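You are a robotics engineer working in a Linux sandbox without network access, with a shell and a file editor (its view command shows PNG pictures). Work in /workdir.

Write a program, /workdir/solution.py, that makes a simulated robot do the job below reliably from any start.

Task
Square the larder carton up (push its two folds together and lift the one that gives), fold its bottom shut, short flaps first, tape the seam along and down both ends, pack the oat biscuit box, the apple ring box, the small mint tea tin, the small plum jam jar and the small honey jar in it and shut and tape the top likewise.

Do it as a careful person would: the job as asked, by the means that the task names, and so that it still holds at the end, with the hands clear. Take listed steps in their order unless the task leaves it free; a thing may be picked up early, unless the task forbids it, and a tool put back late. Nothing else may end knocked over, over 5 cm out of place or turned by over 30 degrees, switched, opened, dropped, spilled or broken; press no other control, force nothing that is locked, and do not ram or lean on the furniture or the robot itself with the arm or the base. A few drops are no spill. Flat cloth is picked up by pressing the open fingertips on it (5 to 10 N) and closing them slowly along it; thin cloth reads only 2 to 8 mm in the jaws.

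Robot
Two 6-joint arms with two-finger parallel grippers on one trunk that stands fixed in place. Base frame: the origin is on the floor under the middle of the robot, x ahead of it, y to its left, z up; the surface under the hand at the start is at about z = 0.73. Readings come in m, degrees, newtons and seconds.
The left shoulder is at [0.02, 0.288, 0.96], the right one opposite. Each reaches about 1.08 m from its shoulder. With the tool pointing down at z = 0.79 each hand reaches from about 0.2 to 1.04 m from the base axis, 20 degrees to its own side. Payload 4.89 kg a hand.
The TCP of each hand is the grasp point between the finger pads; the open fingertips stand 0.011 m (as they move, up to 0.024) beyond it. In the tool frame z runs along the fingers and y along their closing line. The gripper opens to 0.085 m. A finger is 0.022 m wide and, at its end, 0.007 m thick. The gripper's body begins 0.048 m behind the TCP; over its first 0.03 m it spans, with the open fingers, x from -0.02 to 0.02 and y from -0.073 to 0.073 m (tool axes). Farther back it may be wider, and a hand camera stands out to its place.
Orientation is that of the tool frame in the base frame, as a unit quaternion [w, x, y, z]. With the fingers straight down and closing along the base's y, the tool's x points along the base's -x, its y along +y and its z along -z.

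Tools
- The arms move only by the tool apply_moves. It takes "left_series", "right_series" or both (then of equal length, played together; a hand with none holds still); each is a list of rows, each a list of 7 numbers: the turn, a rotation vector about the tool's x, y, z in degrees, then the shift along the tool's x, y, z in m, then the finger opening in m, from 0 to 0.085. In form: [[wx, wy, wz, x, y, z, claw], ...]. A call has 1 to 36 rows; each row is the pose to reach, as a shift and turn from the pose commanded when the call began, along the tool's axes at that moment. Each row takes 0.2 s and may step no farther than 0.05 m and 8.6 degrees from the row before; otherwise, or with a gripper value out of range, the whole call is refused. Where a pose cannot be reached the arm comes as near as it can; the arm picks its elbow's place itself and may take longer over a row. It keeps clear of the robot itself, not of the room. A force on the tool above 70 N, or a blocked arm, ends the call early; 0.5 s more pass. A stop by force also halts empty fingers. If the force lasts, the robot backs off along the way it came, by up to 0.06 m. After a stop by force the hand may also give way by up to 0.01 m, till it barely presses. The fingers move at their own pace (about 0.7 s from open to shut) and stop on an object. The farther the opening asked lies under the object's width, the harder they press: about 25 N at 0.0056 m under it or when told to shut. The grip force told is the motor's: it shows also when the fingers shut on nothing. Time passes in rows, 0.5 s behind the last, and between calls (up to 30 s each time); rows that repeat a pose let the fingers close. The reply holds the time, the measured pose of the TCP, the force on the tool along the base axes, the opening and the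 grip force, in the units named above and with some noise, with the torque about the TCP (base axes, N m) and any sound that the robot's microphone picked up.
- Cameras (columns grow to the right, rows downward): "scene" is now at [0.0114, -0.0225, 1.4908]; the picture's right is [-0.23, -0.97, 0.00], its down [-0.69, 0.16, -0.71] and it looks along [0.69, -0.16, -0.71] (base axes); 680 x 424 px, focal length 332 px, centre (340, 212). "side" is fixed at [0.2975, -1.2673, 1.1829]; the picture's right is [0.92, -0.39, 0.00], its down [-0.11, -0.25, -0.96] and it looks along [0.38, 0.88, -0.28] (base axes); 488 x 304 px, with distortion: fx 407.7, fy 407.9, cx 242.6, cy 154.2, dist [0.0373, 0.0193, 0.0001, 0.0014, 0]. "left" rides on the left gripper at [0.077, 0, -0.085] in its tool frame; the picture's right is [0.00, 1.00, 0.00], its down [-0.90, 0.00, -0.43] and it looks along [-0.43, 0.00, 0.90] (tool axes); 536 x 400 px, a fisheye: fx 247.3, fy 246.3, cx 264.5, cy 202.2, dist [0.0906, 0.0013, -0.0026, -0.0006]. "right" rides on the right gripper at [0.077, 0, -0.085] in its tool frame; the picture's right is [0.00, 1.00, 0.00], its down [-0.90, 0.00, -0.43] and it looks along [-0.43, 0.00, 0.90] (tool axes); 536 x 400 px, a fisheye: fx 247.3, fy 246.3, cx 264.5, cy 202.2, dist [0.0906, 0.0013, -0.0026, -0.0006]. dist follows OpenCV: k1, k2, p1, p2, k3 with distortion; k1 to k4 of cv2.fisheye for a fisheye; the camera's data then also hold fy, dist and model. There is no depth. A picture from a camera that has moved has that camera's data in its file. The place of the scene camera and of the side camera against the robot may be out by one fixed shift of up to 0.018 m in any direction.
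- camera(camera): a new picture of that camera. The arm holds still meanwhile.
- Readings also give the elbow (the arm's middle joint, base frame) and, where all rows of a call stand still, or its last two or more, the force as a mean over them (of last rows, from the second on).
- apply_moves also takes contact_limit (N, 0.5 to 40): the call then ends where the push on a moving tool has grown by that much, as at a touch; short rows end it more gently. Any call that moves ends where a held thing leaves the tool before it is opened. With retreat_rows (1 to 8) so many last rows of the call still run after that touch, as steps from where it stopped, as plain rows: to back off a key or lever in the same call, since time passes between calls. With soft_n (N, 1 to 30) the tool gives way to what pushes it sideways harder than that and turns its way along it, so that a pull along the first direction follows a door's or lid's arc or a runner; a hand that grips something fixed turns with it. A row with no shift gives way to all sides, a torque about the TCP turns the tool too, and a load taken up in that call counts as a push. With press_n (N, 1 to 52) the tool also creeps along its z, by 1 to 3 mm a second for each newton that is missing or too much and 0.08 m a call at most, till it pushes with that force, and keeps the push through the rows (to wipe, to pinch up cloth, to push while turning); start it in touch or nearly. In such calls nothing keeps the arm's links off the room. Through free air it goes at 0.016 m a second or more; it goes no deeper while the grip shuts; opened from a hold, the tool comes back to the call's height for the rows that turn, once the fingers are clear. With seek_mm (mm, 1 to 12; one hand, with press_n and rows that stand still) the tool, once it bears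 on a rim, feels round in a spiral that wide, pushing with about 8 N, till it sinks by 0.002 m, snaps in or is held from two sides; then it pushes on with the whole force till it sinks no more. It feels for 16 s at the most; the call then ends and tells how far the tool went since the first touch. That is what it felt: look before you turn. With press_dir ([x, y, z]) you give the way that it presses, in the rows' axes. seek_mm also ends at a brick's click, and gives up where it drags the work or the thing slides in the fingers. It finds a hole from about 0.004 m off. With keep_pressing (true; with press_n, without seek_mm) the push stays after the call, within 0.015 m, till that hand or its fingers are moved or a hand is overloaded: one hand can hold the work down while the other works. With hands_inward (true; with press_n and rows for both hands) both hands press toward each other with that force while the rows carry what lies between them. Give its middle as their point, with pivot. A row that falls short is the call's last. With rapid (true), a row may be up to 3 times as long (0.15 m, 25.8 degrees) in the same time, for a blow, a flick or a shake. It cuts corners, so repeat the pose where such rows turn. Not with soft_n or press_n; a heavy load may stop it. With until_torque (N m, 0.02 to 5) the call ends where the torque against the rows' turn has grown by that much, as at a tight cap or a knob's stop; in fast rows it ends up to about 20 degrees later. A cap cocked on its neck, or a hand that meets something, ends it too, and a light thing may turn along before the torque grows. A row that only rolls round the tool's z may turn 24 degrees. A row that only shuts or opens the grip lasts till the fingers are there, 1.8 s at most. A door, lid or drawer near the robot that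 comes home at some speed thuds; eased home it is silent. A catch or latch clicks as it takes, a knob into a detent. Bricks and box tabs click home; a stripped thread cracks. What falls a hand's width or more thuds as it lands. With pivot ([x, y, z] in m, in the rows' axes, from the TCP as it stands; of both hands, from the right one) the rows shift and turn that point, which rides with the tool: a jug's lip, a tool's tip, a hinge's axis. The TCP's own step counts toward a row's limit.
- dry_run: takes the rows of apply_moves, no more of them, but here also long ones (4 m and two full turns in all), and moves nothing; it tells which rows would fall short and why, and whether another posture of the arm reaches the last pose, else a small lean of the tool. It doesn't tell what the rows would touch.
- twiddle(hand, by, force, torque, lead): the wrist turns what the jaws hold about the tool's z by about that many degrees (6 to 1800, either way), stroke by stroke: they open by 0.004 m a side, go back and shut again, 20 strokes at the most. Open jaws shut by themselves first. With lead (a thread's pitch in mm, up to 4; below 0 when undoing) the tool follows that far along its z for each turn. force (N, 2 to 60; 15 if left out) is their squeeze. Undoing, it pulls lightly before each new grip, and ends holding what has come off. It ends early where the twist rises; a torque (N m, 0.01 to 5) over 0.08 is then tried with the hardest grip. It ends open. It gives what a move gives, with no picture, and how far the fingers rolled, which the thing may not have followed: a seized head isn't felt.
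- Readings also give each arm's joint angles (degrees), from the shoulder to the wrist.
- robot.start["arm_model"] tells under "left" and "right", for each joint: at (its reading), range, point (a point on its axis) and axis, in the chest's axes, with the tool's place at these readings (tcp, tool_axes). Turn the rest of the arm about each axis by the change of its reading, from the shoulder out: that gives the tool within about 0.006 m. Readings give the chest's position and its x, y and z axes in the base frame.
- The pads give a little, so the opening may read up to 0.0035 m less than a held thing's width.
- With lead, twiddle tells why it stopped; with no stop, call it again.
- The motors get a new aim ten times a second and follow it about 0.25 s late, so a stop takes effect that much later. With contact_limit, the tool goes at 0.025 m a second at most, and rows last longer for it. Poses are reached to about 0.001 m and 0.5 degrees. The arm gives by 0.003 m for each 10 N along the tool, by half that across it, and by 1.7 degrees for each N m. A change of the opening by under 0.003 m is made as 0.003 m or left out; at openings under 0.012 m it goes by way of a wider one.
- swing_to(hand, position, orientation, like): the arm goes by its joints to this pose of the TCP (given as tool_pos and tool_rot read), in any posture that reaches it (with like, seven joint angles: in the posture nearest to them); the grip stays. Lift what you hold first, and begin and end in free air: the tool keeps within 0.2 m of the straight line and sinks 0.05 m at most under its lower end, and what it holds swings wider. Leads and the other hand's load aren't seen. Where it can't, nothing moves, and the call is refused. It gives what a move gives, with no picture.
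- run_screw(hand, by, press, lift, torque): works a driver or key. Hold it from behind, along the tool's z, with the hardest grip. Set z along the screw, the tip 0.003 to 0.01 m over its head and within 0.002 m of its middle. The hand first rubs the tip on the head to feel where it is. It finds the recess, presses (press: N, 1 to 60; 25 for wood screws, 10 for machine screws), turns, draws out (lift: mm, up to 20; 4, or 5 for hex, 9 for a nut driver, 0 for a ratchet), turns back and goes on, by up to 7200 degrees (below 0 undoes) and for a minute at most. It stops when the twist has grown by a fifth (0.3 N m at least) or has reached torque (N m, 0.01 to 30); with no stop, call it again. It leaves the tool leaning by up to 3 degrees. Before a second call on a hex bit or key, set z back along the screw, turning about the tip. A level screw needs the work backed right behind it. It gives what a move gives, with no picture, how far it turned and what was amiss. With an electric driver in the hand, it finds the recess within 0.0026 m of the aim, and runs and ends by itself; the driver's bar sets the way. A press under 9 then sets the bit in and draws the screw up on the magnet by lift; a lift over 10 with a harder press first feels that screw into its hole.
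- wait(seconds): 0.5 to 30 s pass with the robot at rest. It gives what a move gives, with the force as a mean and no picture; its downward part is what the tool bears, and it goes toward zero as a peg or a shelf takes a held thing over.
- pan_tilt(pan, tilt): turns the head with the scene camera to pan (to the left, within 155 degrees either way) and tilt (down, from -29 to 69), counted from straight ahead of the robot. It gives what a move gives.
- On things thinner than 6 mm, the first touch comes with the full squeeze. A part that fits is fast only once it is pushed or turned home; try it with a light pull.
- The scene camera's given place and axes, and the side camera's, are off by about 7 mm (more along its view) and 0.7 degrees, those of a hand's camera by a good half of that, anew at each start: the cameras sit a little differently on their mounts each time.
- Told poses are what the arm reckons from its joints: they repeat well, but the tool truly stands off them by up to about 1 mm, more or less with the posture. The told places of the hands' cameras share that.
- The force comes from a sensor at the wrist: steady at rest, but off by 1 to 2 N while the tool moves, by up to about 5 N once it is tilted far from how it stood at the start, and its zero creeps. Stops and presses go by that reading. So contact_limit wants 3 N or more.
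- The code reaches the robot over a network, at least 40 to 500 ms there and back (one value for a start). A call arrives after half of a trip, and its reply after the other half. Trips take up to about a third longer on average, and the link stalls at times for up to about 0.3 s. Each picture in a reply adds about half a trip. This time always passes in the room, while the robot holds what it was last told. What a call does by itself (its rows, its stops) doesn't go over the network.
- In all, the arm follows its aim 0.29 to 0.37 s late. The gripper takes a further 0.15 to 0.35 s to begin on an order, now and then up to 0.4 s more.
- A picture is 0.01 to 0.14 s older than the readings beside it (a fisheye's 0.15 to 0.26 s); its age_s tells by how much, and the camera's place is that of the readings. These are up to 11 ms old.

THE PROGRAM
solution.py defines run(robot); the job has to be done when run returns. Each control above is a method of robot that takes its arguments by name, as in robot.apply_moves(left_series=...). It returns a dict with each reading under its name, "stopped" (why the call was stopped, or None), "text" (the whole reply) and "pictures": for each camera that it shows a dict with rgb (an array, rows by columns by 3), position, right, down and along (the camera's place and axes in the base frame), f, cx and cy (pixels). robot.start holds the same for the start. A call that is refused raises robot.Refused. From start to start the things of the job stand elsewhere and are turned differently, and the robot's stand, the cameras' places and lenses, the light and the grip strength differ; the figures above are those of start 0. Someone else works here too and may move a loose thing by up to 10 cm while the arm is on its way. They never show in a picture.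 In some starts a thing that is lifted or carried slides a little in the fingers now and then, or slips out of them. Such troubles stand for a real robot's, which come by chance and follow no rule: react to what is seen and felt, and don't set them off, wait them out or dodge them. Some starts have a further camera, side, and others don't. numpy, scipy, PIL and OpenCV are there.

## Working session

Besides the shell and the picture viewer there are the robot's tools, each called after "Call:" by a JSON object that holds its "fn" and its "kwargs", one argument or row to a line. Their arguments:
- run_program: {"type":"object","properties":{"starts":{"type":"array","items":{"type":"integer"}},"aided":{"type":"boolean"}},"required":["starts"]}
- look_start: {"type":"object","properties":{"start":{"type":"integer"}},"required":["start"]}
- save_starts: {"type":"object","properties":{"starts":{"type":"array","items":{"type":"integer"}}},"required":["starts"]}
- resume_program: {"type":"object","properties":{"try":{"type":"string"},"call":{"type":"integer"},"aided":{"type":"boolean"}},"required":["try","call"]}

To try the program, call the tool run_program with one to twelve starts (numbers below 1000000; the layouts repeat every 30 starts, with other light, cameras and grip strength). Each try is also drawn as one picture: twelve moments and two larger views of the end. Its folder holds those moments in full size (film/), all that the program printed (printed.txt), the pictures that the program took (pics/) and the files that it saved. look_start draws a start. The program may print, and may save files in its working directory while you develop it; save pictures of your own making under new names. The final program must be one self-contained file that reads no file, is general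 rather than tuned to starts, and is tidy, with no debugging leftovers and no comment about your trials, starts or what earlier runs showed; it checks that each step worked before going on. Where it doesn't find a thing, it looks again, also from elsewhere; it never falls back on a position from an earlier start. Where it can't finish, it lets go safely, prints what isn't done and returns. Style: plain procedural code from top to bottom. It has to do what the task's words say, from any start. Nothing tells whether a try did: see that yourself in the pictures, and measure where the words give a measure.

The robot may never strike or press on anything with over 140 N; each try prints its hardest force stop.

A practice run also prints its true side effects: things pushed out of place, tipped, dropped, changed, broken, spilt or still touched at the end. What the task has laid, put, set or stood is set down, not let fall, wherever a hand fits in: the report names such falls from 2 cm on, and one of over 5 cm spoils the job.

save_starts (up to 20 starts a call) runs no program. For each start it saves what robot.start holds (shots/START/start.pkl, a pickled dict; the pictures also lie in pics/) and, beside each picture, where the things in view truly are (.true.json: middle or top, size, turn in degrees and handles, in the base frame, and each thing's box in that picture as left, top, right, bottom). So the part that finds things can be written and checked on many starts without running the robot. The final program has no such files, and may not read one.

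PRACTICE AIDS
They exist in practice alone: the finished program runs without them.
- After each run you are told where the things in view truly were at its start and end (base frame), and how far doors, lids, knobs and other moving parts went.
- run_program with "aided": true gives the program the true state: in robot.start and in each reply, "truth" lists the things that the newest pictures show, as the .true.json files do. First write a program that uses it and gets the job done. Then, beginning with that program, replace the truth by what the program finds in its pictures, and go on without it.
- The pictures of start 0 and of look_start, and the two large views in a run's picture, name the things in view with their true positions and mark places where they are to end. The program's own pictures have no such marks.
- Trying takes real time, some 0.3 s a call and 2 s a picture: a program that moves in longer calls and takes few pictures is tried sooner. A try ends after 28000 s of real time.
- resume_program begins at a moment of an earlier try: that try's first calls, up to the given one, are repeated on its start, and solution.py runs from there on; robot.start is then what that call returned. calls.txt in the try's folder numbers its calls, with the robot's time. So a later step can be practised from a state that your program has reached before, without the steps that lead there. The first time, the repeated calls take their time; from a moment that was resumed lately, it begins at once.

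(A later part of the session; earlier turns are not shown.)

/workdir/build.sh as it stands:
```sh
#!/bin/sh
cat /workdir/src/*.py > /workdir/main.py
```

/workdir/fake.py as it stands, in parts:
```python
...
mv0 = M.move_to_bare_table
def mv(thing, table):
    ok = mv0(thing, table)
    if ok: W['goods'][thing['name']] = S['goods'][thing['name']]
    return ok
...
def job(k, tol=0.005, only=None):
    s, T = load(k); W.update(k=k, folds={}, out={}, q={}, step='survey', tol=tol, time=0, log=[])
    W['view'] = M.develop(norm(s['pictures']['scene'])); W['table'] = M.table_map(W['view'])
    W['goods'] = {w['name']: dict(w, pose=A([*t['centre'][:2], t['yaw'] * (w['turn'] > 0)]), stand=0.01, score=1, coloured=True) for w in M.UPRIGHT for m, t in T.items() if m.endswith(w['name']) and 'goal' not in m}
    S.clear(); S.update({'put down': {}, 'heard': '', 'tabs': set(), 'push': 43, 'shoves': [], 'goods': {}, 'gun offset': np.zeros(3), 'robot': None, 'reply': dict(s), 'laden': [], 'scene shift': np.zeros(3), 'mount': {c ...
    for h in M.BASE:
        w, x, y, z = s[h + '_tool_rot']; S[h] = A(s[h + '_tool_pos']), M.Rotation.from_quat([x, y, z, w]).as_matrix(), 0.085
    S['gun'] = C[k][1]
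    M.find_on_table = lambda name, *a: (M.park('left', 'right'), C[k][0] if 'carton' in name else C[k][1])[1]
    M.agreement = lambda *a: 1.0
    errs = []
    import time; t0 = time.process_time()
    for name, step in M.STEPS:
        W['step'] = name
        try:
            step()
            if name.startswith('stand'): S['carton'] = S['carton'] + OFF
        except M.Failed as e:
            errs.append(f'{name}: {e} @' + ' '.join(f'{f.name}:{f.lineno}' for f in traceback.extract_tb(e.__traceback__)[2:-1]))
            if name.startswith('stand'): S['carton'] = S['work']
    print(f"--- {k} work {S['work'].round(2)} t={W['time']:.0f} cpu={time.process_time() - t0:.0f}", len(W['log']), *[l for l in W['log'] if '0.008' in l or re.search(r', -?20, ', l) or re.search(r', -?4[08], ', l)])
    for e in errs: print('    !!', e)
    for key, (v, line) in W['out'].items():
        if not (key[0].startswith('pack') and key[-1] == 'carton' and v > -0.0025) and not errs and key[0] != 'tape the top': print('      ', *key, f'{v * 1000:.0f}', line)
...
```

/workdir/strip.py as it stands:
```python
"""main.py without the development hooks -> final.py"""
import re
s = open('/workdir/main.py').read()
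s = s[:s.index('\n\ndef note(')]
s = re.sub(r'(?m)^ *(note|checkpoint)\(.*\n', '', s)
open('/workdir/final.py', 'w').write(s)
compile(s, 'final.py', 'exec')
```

```bash
cd /workdir && sed -i "s/def mv(thing, table):/def mv(thing, table, least):/; s/ok = mv0(thing, table)/ok = mv0(thing, table, least)/; s/S\['gun'\] = C\[k\]\[1\]/S['gun'] = C[k][1]; S['knocks'] = []/" fake.py && cat src/f_pack.py && time sh fakeall.sh; grep -ciE 'cannot|!!|error' /tmp/fake.txt
```

```text
# ---------------------------------------------------------------- packing

def over_carton(point):
    return np.all(np.abs((point[:2] - STATE['carton'][:2]) @ rot(UP, STATE['carton'][2])[:2, :2]) < [HALF_X, HALF_Y])


def glance_at_goods(names, spot, swivel):
    """Look down on a spot and note which of these goods show there, outside the carton. Gives the first of them or None."""
    view = look('right', A([*spot[:2], TABLE + 0.06]), 0.26, swivel)
    seen = find_goods(blotted(view, placed(corners_of(standing_carton('top')), STATE['carton'])), names, spot)
    note('goods', {n: (t['pose'], t['stand'], t['size'][2], t['score']) for n, t in seen.items()})
    for name, thing in seen.items():
        if thing['score'] > 0.75 or thing['coloured'] and name not in STATE['goods']:
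            STATE['goods'][name], STATE['last seen'][name] = thing, thing['pose']
    return seen.get(names[0])


def look_at_goods(names):
    """Find the first of these goods in the middle of a picture: where it last was, or else in widening rings."""
    last = STATE['last seen'][names[0]]
    rings = [last + radius * rot(UP, angle) @ X for radius in (0.17, 0.36) for angle in range(0, 360, 60)]
    for spot, swivel in [(last, 35), (last, -80)] + [(spot, 35) for spot in rings if distance_to(STATE['table']['top'], spot) < 0.02]:
        for _ in range(2):
            thing = glance_at_goods(names, spot, swivel)
            if thing is None:
                break
            if thing['score'] > (0.62 if thing['coloured'] else 0.75) and apart(thing, {'pose': spot}) < 0.05:
                return thing
            spot = thing['pose']
    raise Failed(f'the {names[0]} is not to be seen')


def room(hand, aim, name):
    """The least gap from the hand and the arm to the table, the carton, the leaflet and the goods but this one."""
    half = aim[2] / 2
    fingers = [box([-0.011, 0, 0.011], [-half - out, half + out], [z]) for out, z in ((0.009, 0.015), (0.009, 0.003), (0.02, -0.014), (0.031, -0.028))]
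    own = np.vstack([*fingers, box([-0.018, 0.018], [-0.07, 0.07], [-0.08]), box([-0.058, 0.06, 0.1], [-0.018, 0.018], [-0.088, -0.115])])
    bends = np.vstack([skeleton(hand, joints_for(hand, *aim[:2]))[0][:-1], aim[0] - 0.135 * aim[1][:, 2]])
    points = np.vstack([aim[0] + own @ aim[1].T, *np.linspace(bends[:-1], bends[1:], 8)])
    gaps = [np.hypot(distance_to(STATE['table']['leaflet'], points), np.maximum(0, points[:, 2] - TABLE - 0.27)),
            np.append([1] * 12, points[12:, 2] - TABLE - BOARD / 2)]
    carton = {'pose': STATE['carton'], 'size': A([2 * HALF_X + 0.016, 2 * HALF_Y + 0.016, 0.18]), 'stand': 0, 'turn': 90}
    for other in [carton] + [other for other in STATE['goods'].values() if other['name'] != name]:
        local = np.abs((points - placed([0, 0, 0], other['pose'])) @ rot(UP, other['pose'][2]))
        if not other['turn']:
            local = np.outer(np.hypot(local[:, 0], local[:, 1]), X) + local * UP
        gaps.append(np.linalg.norm(np.maximum(local - other['size'] * [0.5, 0.5, 1] - other['stand'] * UP, 0), axis=1))
    return np.min(np.min(gaps, axis=0) - 0.04 * (np.arange(len(points)) >= len(own)))


def width_of(thing, yaw):
    return thing['size'][0 if yaw % 180 else 1]


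def grasp_of(thing, yaw, lean, tilt=0, slack=0.02):
    """The aim to grip a thing: leaning about the jaws' closing line, tilted across it, the jaws so much wider than it."""
    ahead = rot(UP, thing['pose'][2] + yaw) @ X
    axes = rot(ahead, tilt) @ frame(-UP, ahead) @ rot(Y, -lean)
    tips = placed([0, 0, thing['stand'] + thing['grip'] - 3e-4 * abs(tilt)], thing['pose'])
    return tip_at(tips, axes, width_of(thing, yaw))[0], axes, min(OPEN, width_of(thing, yaw) + slack)


def grips(hand, thing, least, leans, tilts=(0,), slacks=(0.02, 0.008), by_ends=False):
    """Each grip that is in reach and has the least room asked for, the roomiest and most upright first."""
    yaws = range(0, 360, thing['turn'] * (1 if by_ends and 0.06 < thing['size'][0] < 0.07 else 2) or 15)
    ranked = []
    for grip in product(yaws, leans, tilts, slacks):
        aim = grasp_of(thing, *grip)
        if reaches(hand, aim, shifted(aim, LIFT * UP)):
            gap = room(hand, aim, thing['name'])
            if gap > least:
                awkward = 3e-4 * abs(grip[1]) + 1e-3 * abs(grip[2]) + 1e-5 * abs(joints_for(hand, *aim[:2])[5])
                ranked.append((awkward - min(gap, 0.015) - 2 * grip[3], grip))
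    return [grip for _, grip in sorted(ranked)]


def packing_leans(name):
    """Leans about the jaws' closing line that keep the hand's body inside the end flaps."""
    return (12, 18, 24) if PLACES[name][0] else (-8, -13, -18)


def pick(hand, thing, grip):
    """Grip one of the goods after a last close look, boxes lightly. Gives its foot's place in the tool's axes."""
    name = thing['name']
    STATE['goods'].pop(name, None)
    travel(hand, (*shifted(grasp_of(thing, *grip), LIFT * UP)[:2], OPEN))
    view = snap(hand)
    seen = max((match(view, thing, looks, thing['pose'], 0.028, min(thing['turn'], 8)) for looks in thing['looks']), key=lambda t: t['score'])
    note('close look', name, seen['pose'], seen['pose'] - thing['pose'], seen['score'], seen['stand'], grip, view=view, body=on_stand(thing['looks'][0], seen['stand']))
    if seen['score'] < 0.5 or apart(seen, thing) > 0.02:
        raise Failed(f'the {name} is no longer where it was')
    thing = seen if hand == 'right' else thing
    grasp = grasp_of(thing, *grip)
    move(hand, shifted(grasp, 0.035 * UP), step=0.02)
    if move(hand, grasp, step=0.005, touch=6):
        STATE['knocks'].append(name)
        raise Failed(f'the fingers met something on the way to the {name}')
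    asked = width_of(thing, grip[0]) - (0.005 if 'box' in name else 0.008)
    width = set_jaws(hand, asked)
    note('grip', width, STATE['reply'][hand + '_grip_force'])
    if not asked + 0.001 < width < asked + 0.016:
        set_jaws(hand, grasp[2])
        raise Failed(f'the {name} is not in the jaws')
    STATE['put down'] = {hand: partial(set_down, hand, name, grasp)}
    nudge(hand, LIFT * UP, step=0.015)
    return grasp[1].T @ (placed([0, 0, thing['stand']], thing['pose']) - grasp[0])


def let_go(hand, name):
    STATE['put down'], STATE['last seen'][name] = {}, STATE[hand][0]
    set_jaws(hand, STATE['reply'][hand + '_width'] + 0.008)


def set_down(hand, name, aim):
    """Carry the held thing to this aim, low where the way is free, and let go when it stands."""
    above, near = ((aim[0] + up * UP, aim[1], STATE[hand][2]) for up in (LIFT, 0.03))
    low = [row[hand] for row in rows_along([{hand: above}], 0.02, 6)]
    if reaches(hand, STATE[hand], *low) and all(room(hand, passed, name) > 0.035 for passed in low):
        move(hand, above, near, step=0.025, hold=2)
    else:
        travel(hand, near, max(1.0, STATE[hand][0][2]))
    if not nudge(hand, -0.048 * UP, step=0.002, touch=4):
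        raise Failed(f'nothing was felt under the {name}')
    let_go(hand, name)
    nudge(hand, LIFT * UP, step=0.015)


def packing_aim(thing, foot, lean, up):
    """The aim with the thing this high over its place. Low down the hand tips toward the middle, to clear the long flaps."""
    pose = STATE['carton']
    ex = axes_of(pose)[0]
    x, side = PLACES[thing['name']]
    tilt = np.interp(up, [0.09, 0.17], [thing['aside'] * 600, 0])
    axes = rot(ex, tilt * side) @ frame(-UP, ex if x <= 0 else -ex) @ rot(Y, -lean)
    y = side * (thing['aside'] + thing['grip'] * sin(tilt))
    return placed([x, y, up + thing['size'][1] / 2 * sin(tilt)], pose, FLOOR) - axes @ foot, axes, STATE['right'][2]


def put_in_carton(thing, foot, lean):
    name, aim = thing['name'], partial(packing_aim, thing, foot, lean)
    travel('right', aim(0.19), aim(0.2)[0][2])
    if move('right', *map(aim, (0.17, 0.13, 0.09, 0.012)), step=0.006, touch=6) and STATE['right'][0][2] > aim(0.035)[0][2]:
        raise Failed(f'the {name} met something on the way into the carton')
    nudge('right', 0.003 * (PLACES[name][1] * axes_of(STATE['carton'])[1] + UP))
    touched = nudge('right', -0.033 * UP, step=0.002, touch=4)
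    note('set', name, touched, STATE['right'][0] - aim(0)[0], force('right'))
    if not touched or STATE['right'][0][2] > aim(0.03)[0][2]:
        raise Failed(f'the floor was not felt under the {name}')
    let_go('right', name)
    nudge('right', 0.025 * UP, step=0.005)
    move('right', *map(aim, (0.045, 0.09, 0.13, 0.17)), step=0.02)


def move_to_bare_table(thing, table, least):
    """Set one of the goods down where the right hand can take it for packing. Tells whether there was a way."""
    name, pose = thing['name'], thing['pose']
    foot = box([-1, 0, 1], [-1, 1], [0]) * thing['size'] / 2
    spots = table['grid'][::2, ::2].reshape(-1, 3)
    spots = spots[(distance_to(~table['bare'], spots) > 0.035) & (np.linalg.norm(spots - BASE['right'], axis=1) < 0.97)]
    places = A([[*spot[:2], pose[2] + turn] for spot in sorted(spots, key=lambda s: np.linalg.norm(s[:2] - pose[:2])) for turn in (0, 45, -45, 90, -90)])
    free = A([distance_to(~table['bare'], placed(foot, place)).min() for place in places])
    for (margin, tilts), hand in product(((0.027, [0]), (0.015, [0]), (0.015, [-20, 20])), ('left', 'right')):
        for grip, place in product(grips(hand, thing, least, range(-64, 65, 8), tilts, by_ends=True)[:12], places[free > margin][:1000]):
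            there = dict(thing, pose=place, stand=0)
            aim = grasp_of(there, *grip[:2])
            if reaches(hand, aim, shifted(aim, LIFT * UP)) and room(hand, aim, name) > 0.012 and all(
                    grips('right', dict(there, pose=place + [0.01, 0.01, error]), 0.004, packing_leans(name), slacks=[0.02]) for error in (-5, 5)):
                pick(hand, thing, grip)
                set_down(hand, name, aim)
                STATE['goods'][name] = there
                park('left')
                return True
    return False


def make_way(thing, least):
    """Bring a thing within reach or, where others crowd it, move the nearest of them. Tells whether there was a way."""
    table = table_map(next(scene_views()))
    others = [other for other in STATE['goods'].values() if other['name'] != thing['name'] and apart(thing, other) < 0.12]
    return any(move_to_bare_table(other, table, least) for other in [thing] + sorted(others, key=partial(apart, thing)))


def fell_into_carton(name):
    """Whether a thing that was last over the carton is seen in it."""
    if not over_carton(STATE['last seen'][name]):
        return False
    inside = find_goods(look('right', placed([0, 0, 0.06], STATE['carton']), 0.33), PLACES, STATE['carton'])
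    return name in inside and over_carton(inside[name]['pose'])


def pack_first(names):
    """Pack the first of these goods. The fingers are given more room after each knock, and little only as a last resort."""
    for _ in range(5):
        thing = look_at_goods(names)
        for least in (0.004 + 0.0015 * len(STATE['knocks']), 0.001):
            for grip in grips('right', thing, least, packing_leans(names[0])):
                try:
                    return put_in_carton(thing, pick('right', thing, grip), grip[1])
                finally:
                    STATE['last seen'][names[0]] = STATE['right'][0]
            if make_way(thing, least):
                break
    raise Failed(f'the {names[0]} cannot be gripped for packing')


def pack(names):
    find_carton(partial(standing_carton, 'top'))
    if fell_into_carton(names[0]):
        print(f'The {names[0]} fell into the carton and is left as it lies.')
    else:
        pack_first(names)
    STATE['goods'].pop(names[0], None)
    STATE['knocks'] = []


--- 0 [ 0.73 -0.27 ] t=1176 cpu=14 6 --- 1 [ 0.82 -0.21 ] t=1259 cpu=15 8 --- 2 [ 0.78 -0.18 ] t=1116 cpu=12 5 --- 3 [ 0.84 -0.17 -46. ] t=1371 cpu=19 10 --- 4 [ 0.64 -0.19 ] t=1180 cpu=14 6 --- 5 [ 0.78 -0.28 ] t=1265 cpu=15 8 --- 6 [ 0.74 -0.17 ] t=1343 cpu=19 10 --- 7 [ 0.87 -0.33 -49. ] t=1128 cpu=12 5
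 square the carton up left knuckle plum 4 touch_down:661
--- 8 [ 0.77 -0.23 ] t=1267 cpu=16 8 --- 9 [ 0.72 -0.19 ] t=1264 cpu=18 8 --- 10 [ 0.77 -0.27 ] t=1277 cpu=15 8 --- 11 [ 0.74 -0.25 ] t=1134 cpu=12 5 --- 12 [ 0.74 -0.35 ] t=1132 cpu=12 5 --- 13 [ 0.76 -0.19 ] t=1116 cpu=11 5 --- 14 [ 0.77 -0.31 ] t=1174 cpu=12 6 --- 15 [ 0.78 -0.25 ] t=1128 cpu=10 5 --- 16 [ 0.75 -0.22 ] t=1173 cpu=11 6
 square the carton up left knuckle plum 2 square_up:709
--- 17 [ 0.84 -0.24 -46. ] t=1258 cpu=16 8 --- 18 [ 0.75 -0.27 ] t=1130 cpu=12 5 --- 19 [ 0.74 -0.27 ] t=1224 cpu=14 7 --- 20 [ 0.8 -0.28 ] t=1347 cpu=16 9
 square the carton up right joint gun 4 touch_down:661
--- 21 [ 0.84 -0.17 -46. ] t=1378 cpu=15 10 --- 22 [ 0.84 -0.24 -46. ] t=1219 cpu=15 7 --- 23 [ 0.78 -0.14 ] t=1245 cpu=15 8
 square the carton up left knuckle plum 3 square_up:706
 square the carton up left knuckle honey 3 square_up:709
--- 24 [ 0.78 -0.3 ] t=1129 cpu=11 5 --- 25 [ 0.68 -0.26 ] t=1167 cpu=11 6 --- 26 [ 0.89 -0.3 -50. ] t=1293 cpu=16 8 min:l(0, 40, 0, 0.02) --- 27 [ 0.78 -0.21 ] t=1209 cpu=12 7 --- 28 [ 0.73 -0.25 ] t=1117 cpu=12 5 --- 29 [ 0.79 -0.18 ] t=1187 cpu=12 6 
0
real	3m39.341s
user	7m1.770s
sys	0m1.352s
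```

```bash
cd /workdir && ./build.sh && python strip.py && cmp final.py solution.py && echo same
```

```text
same
```

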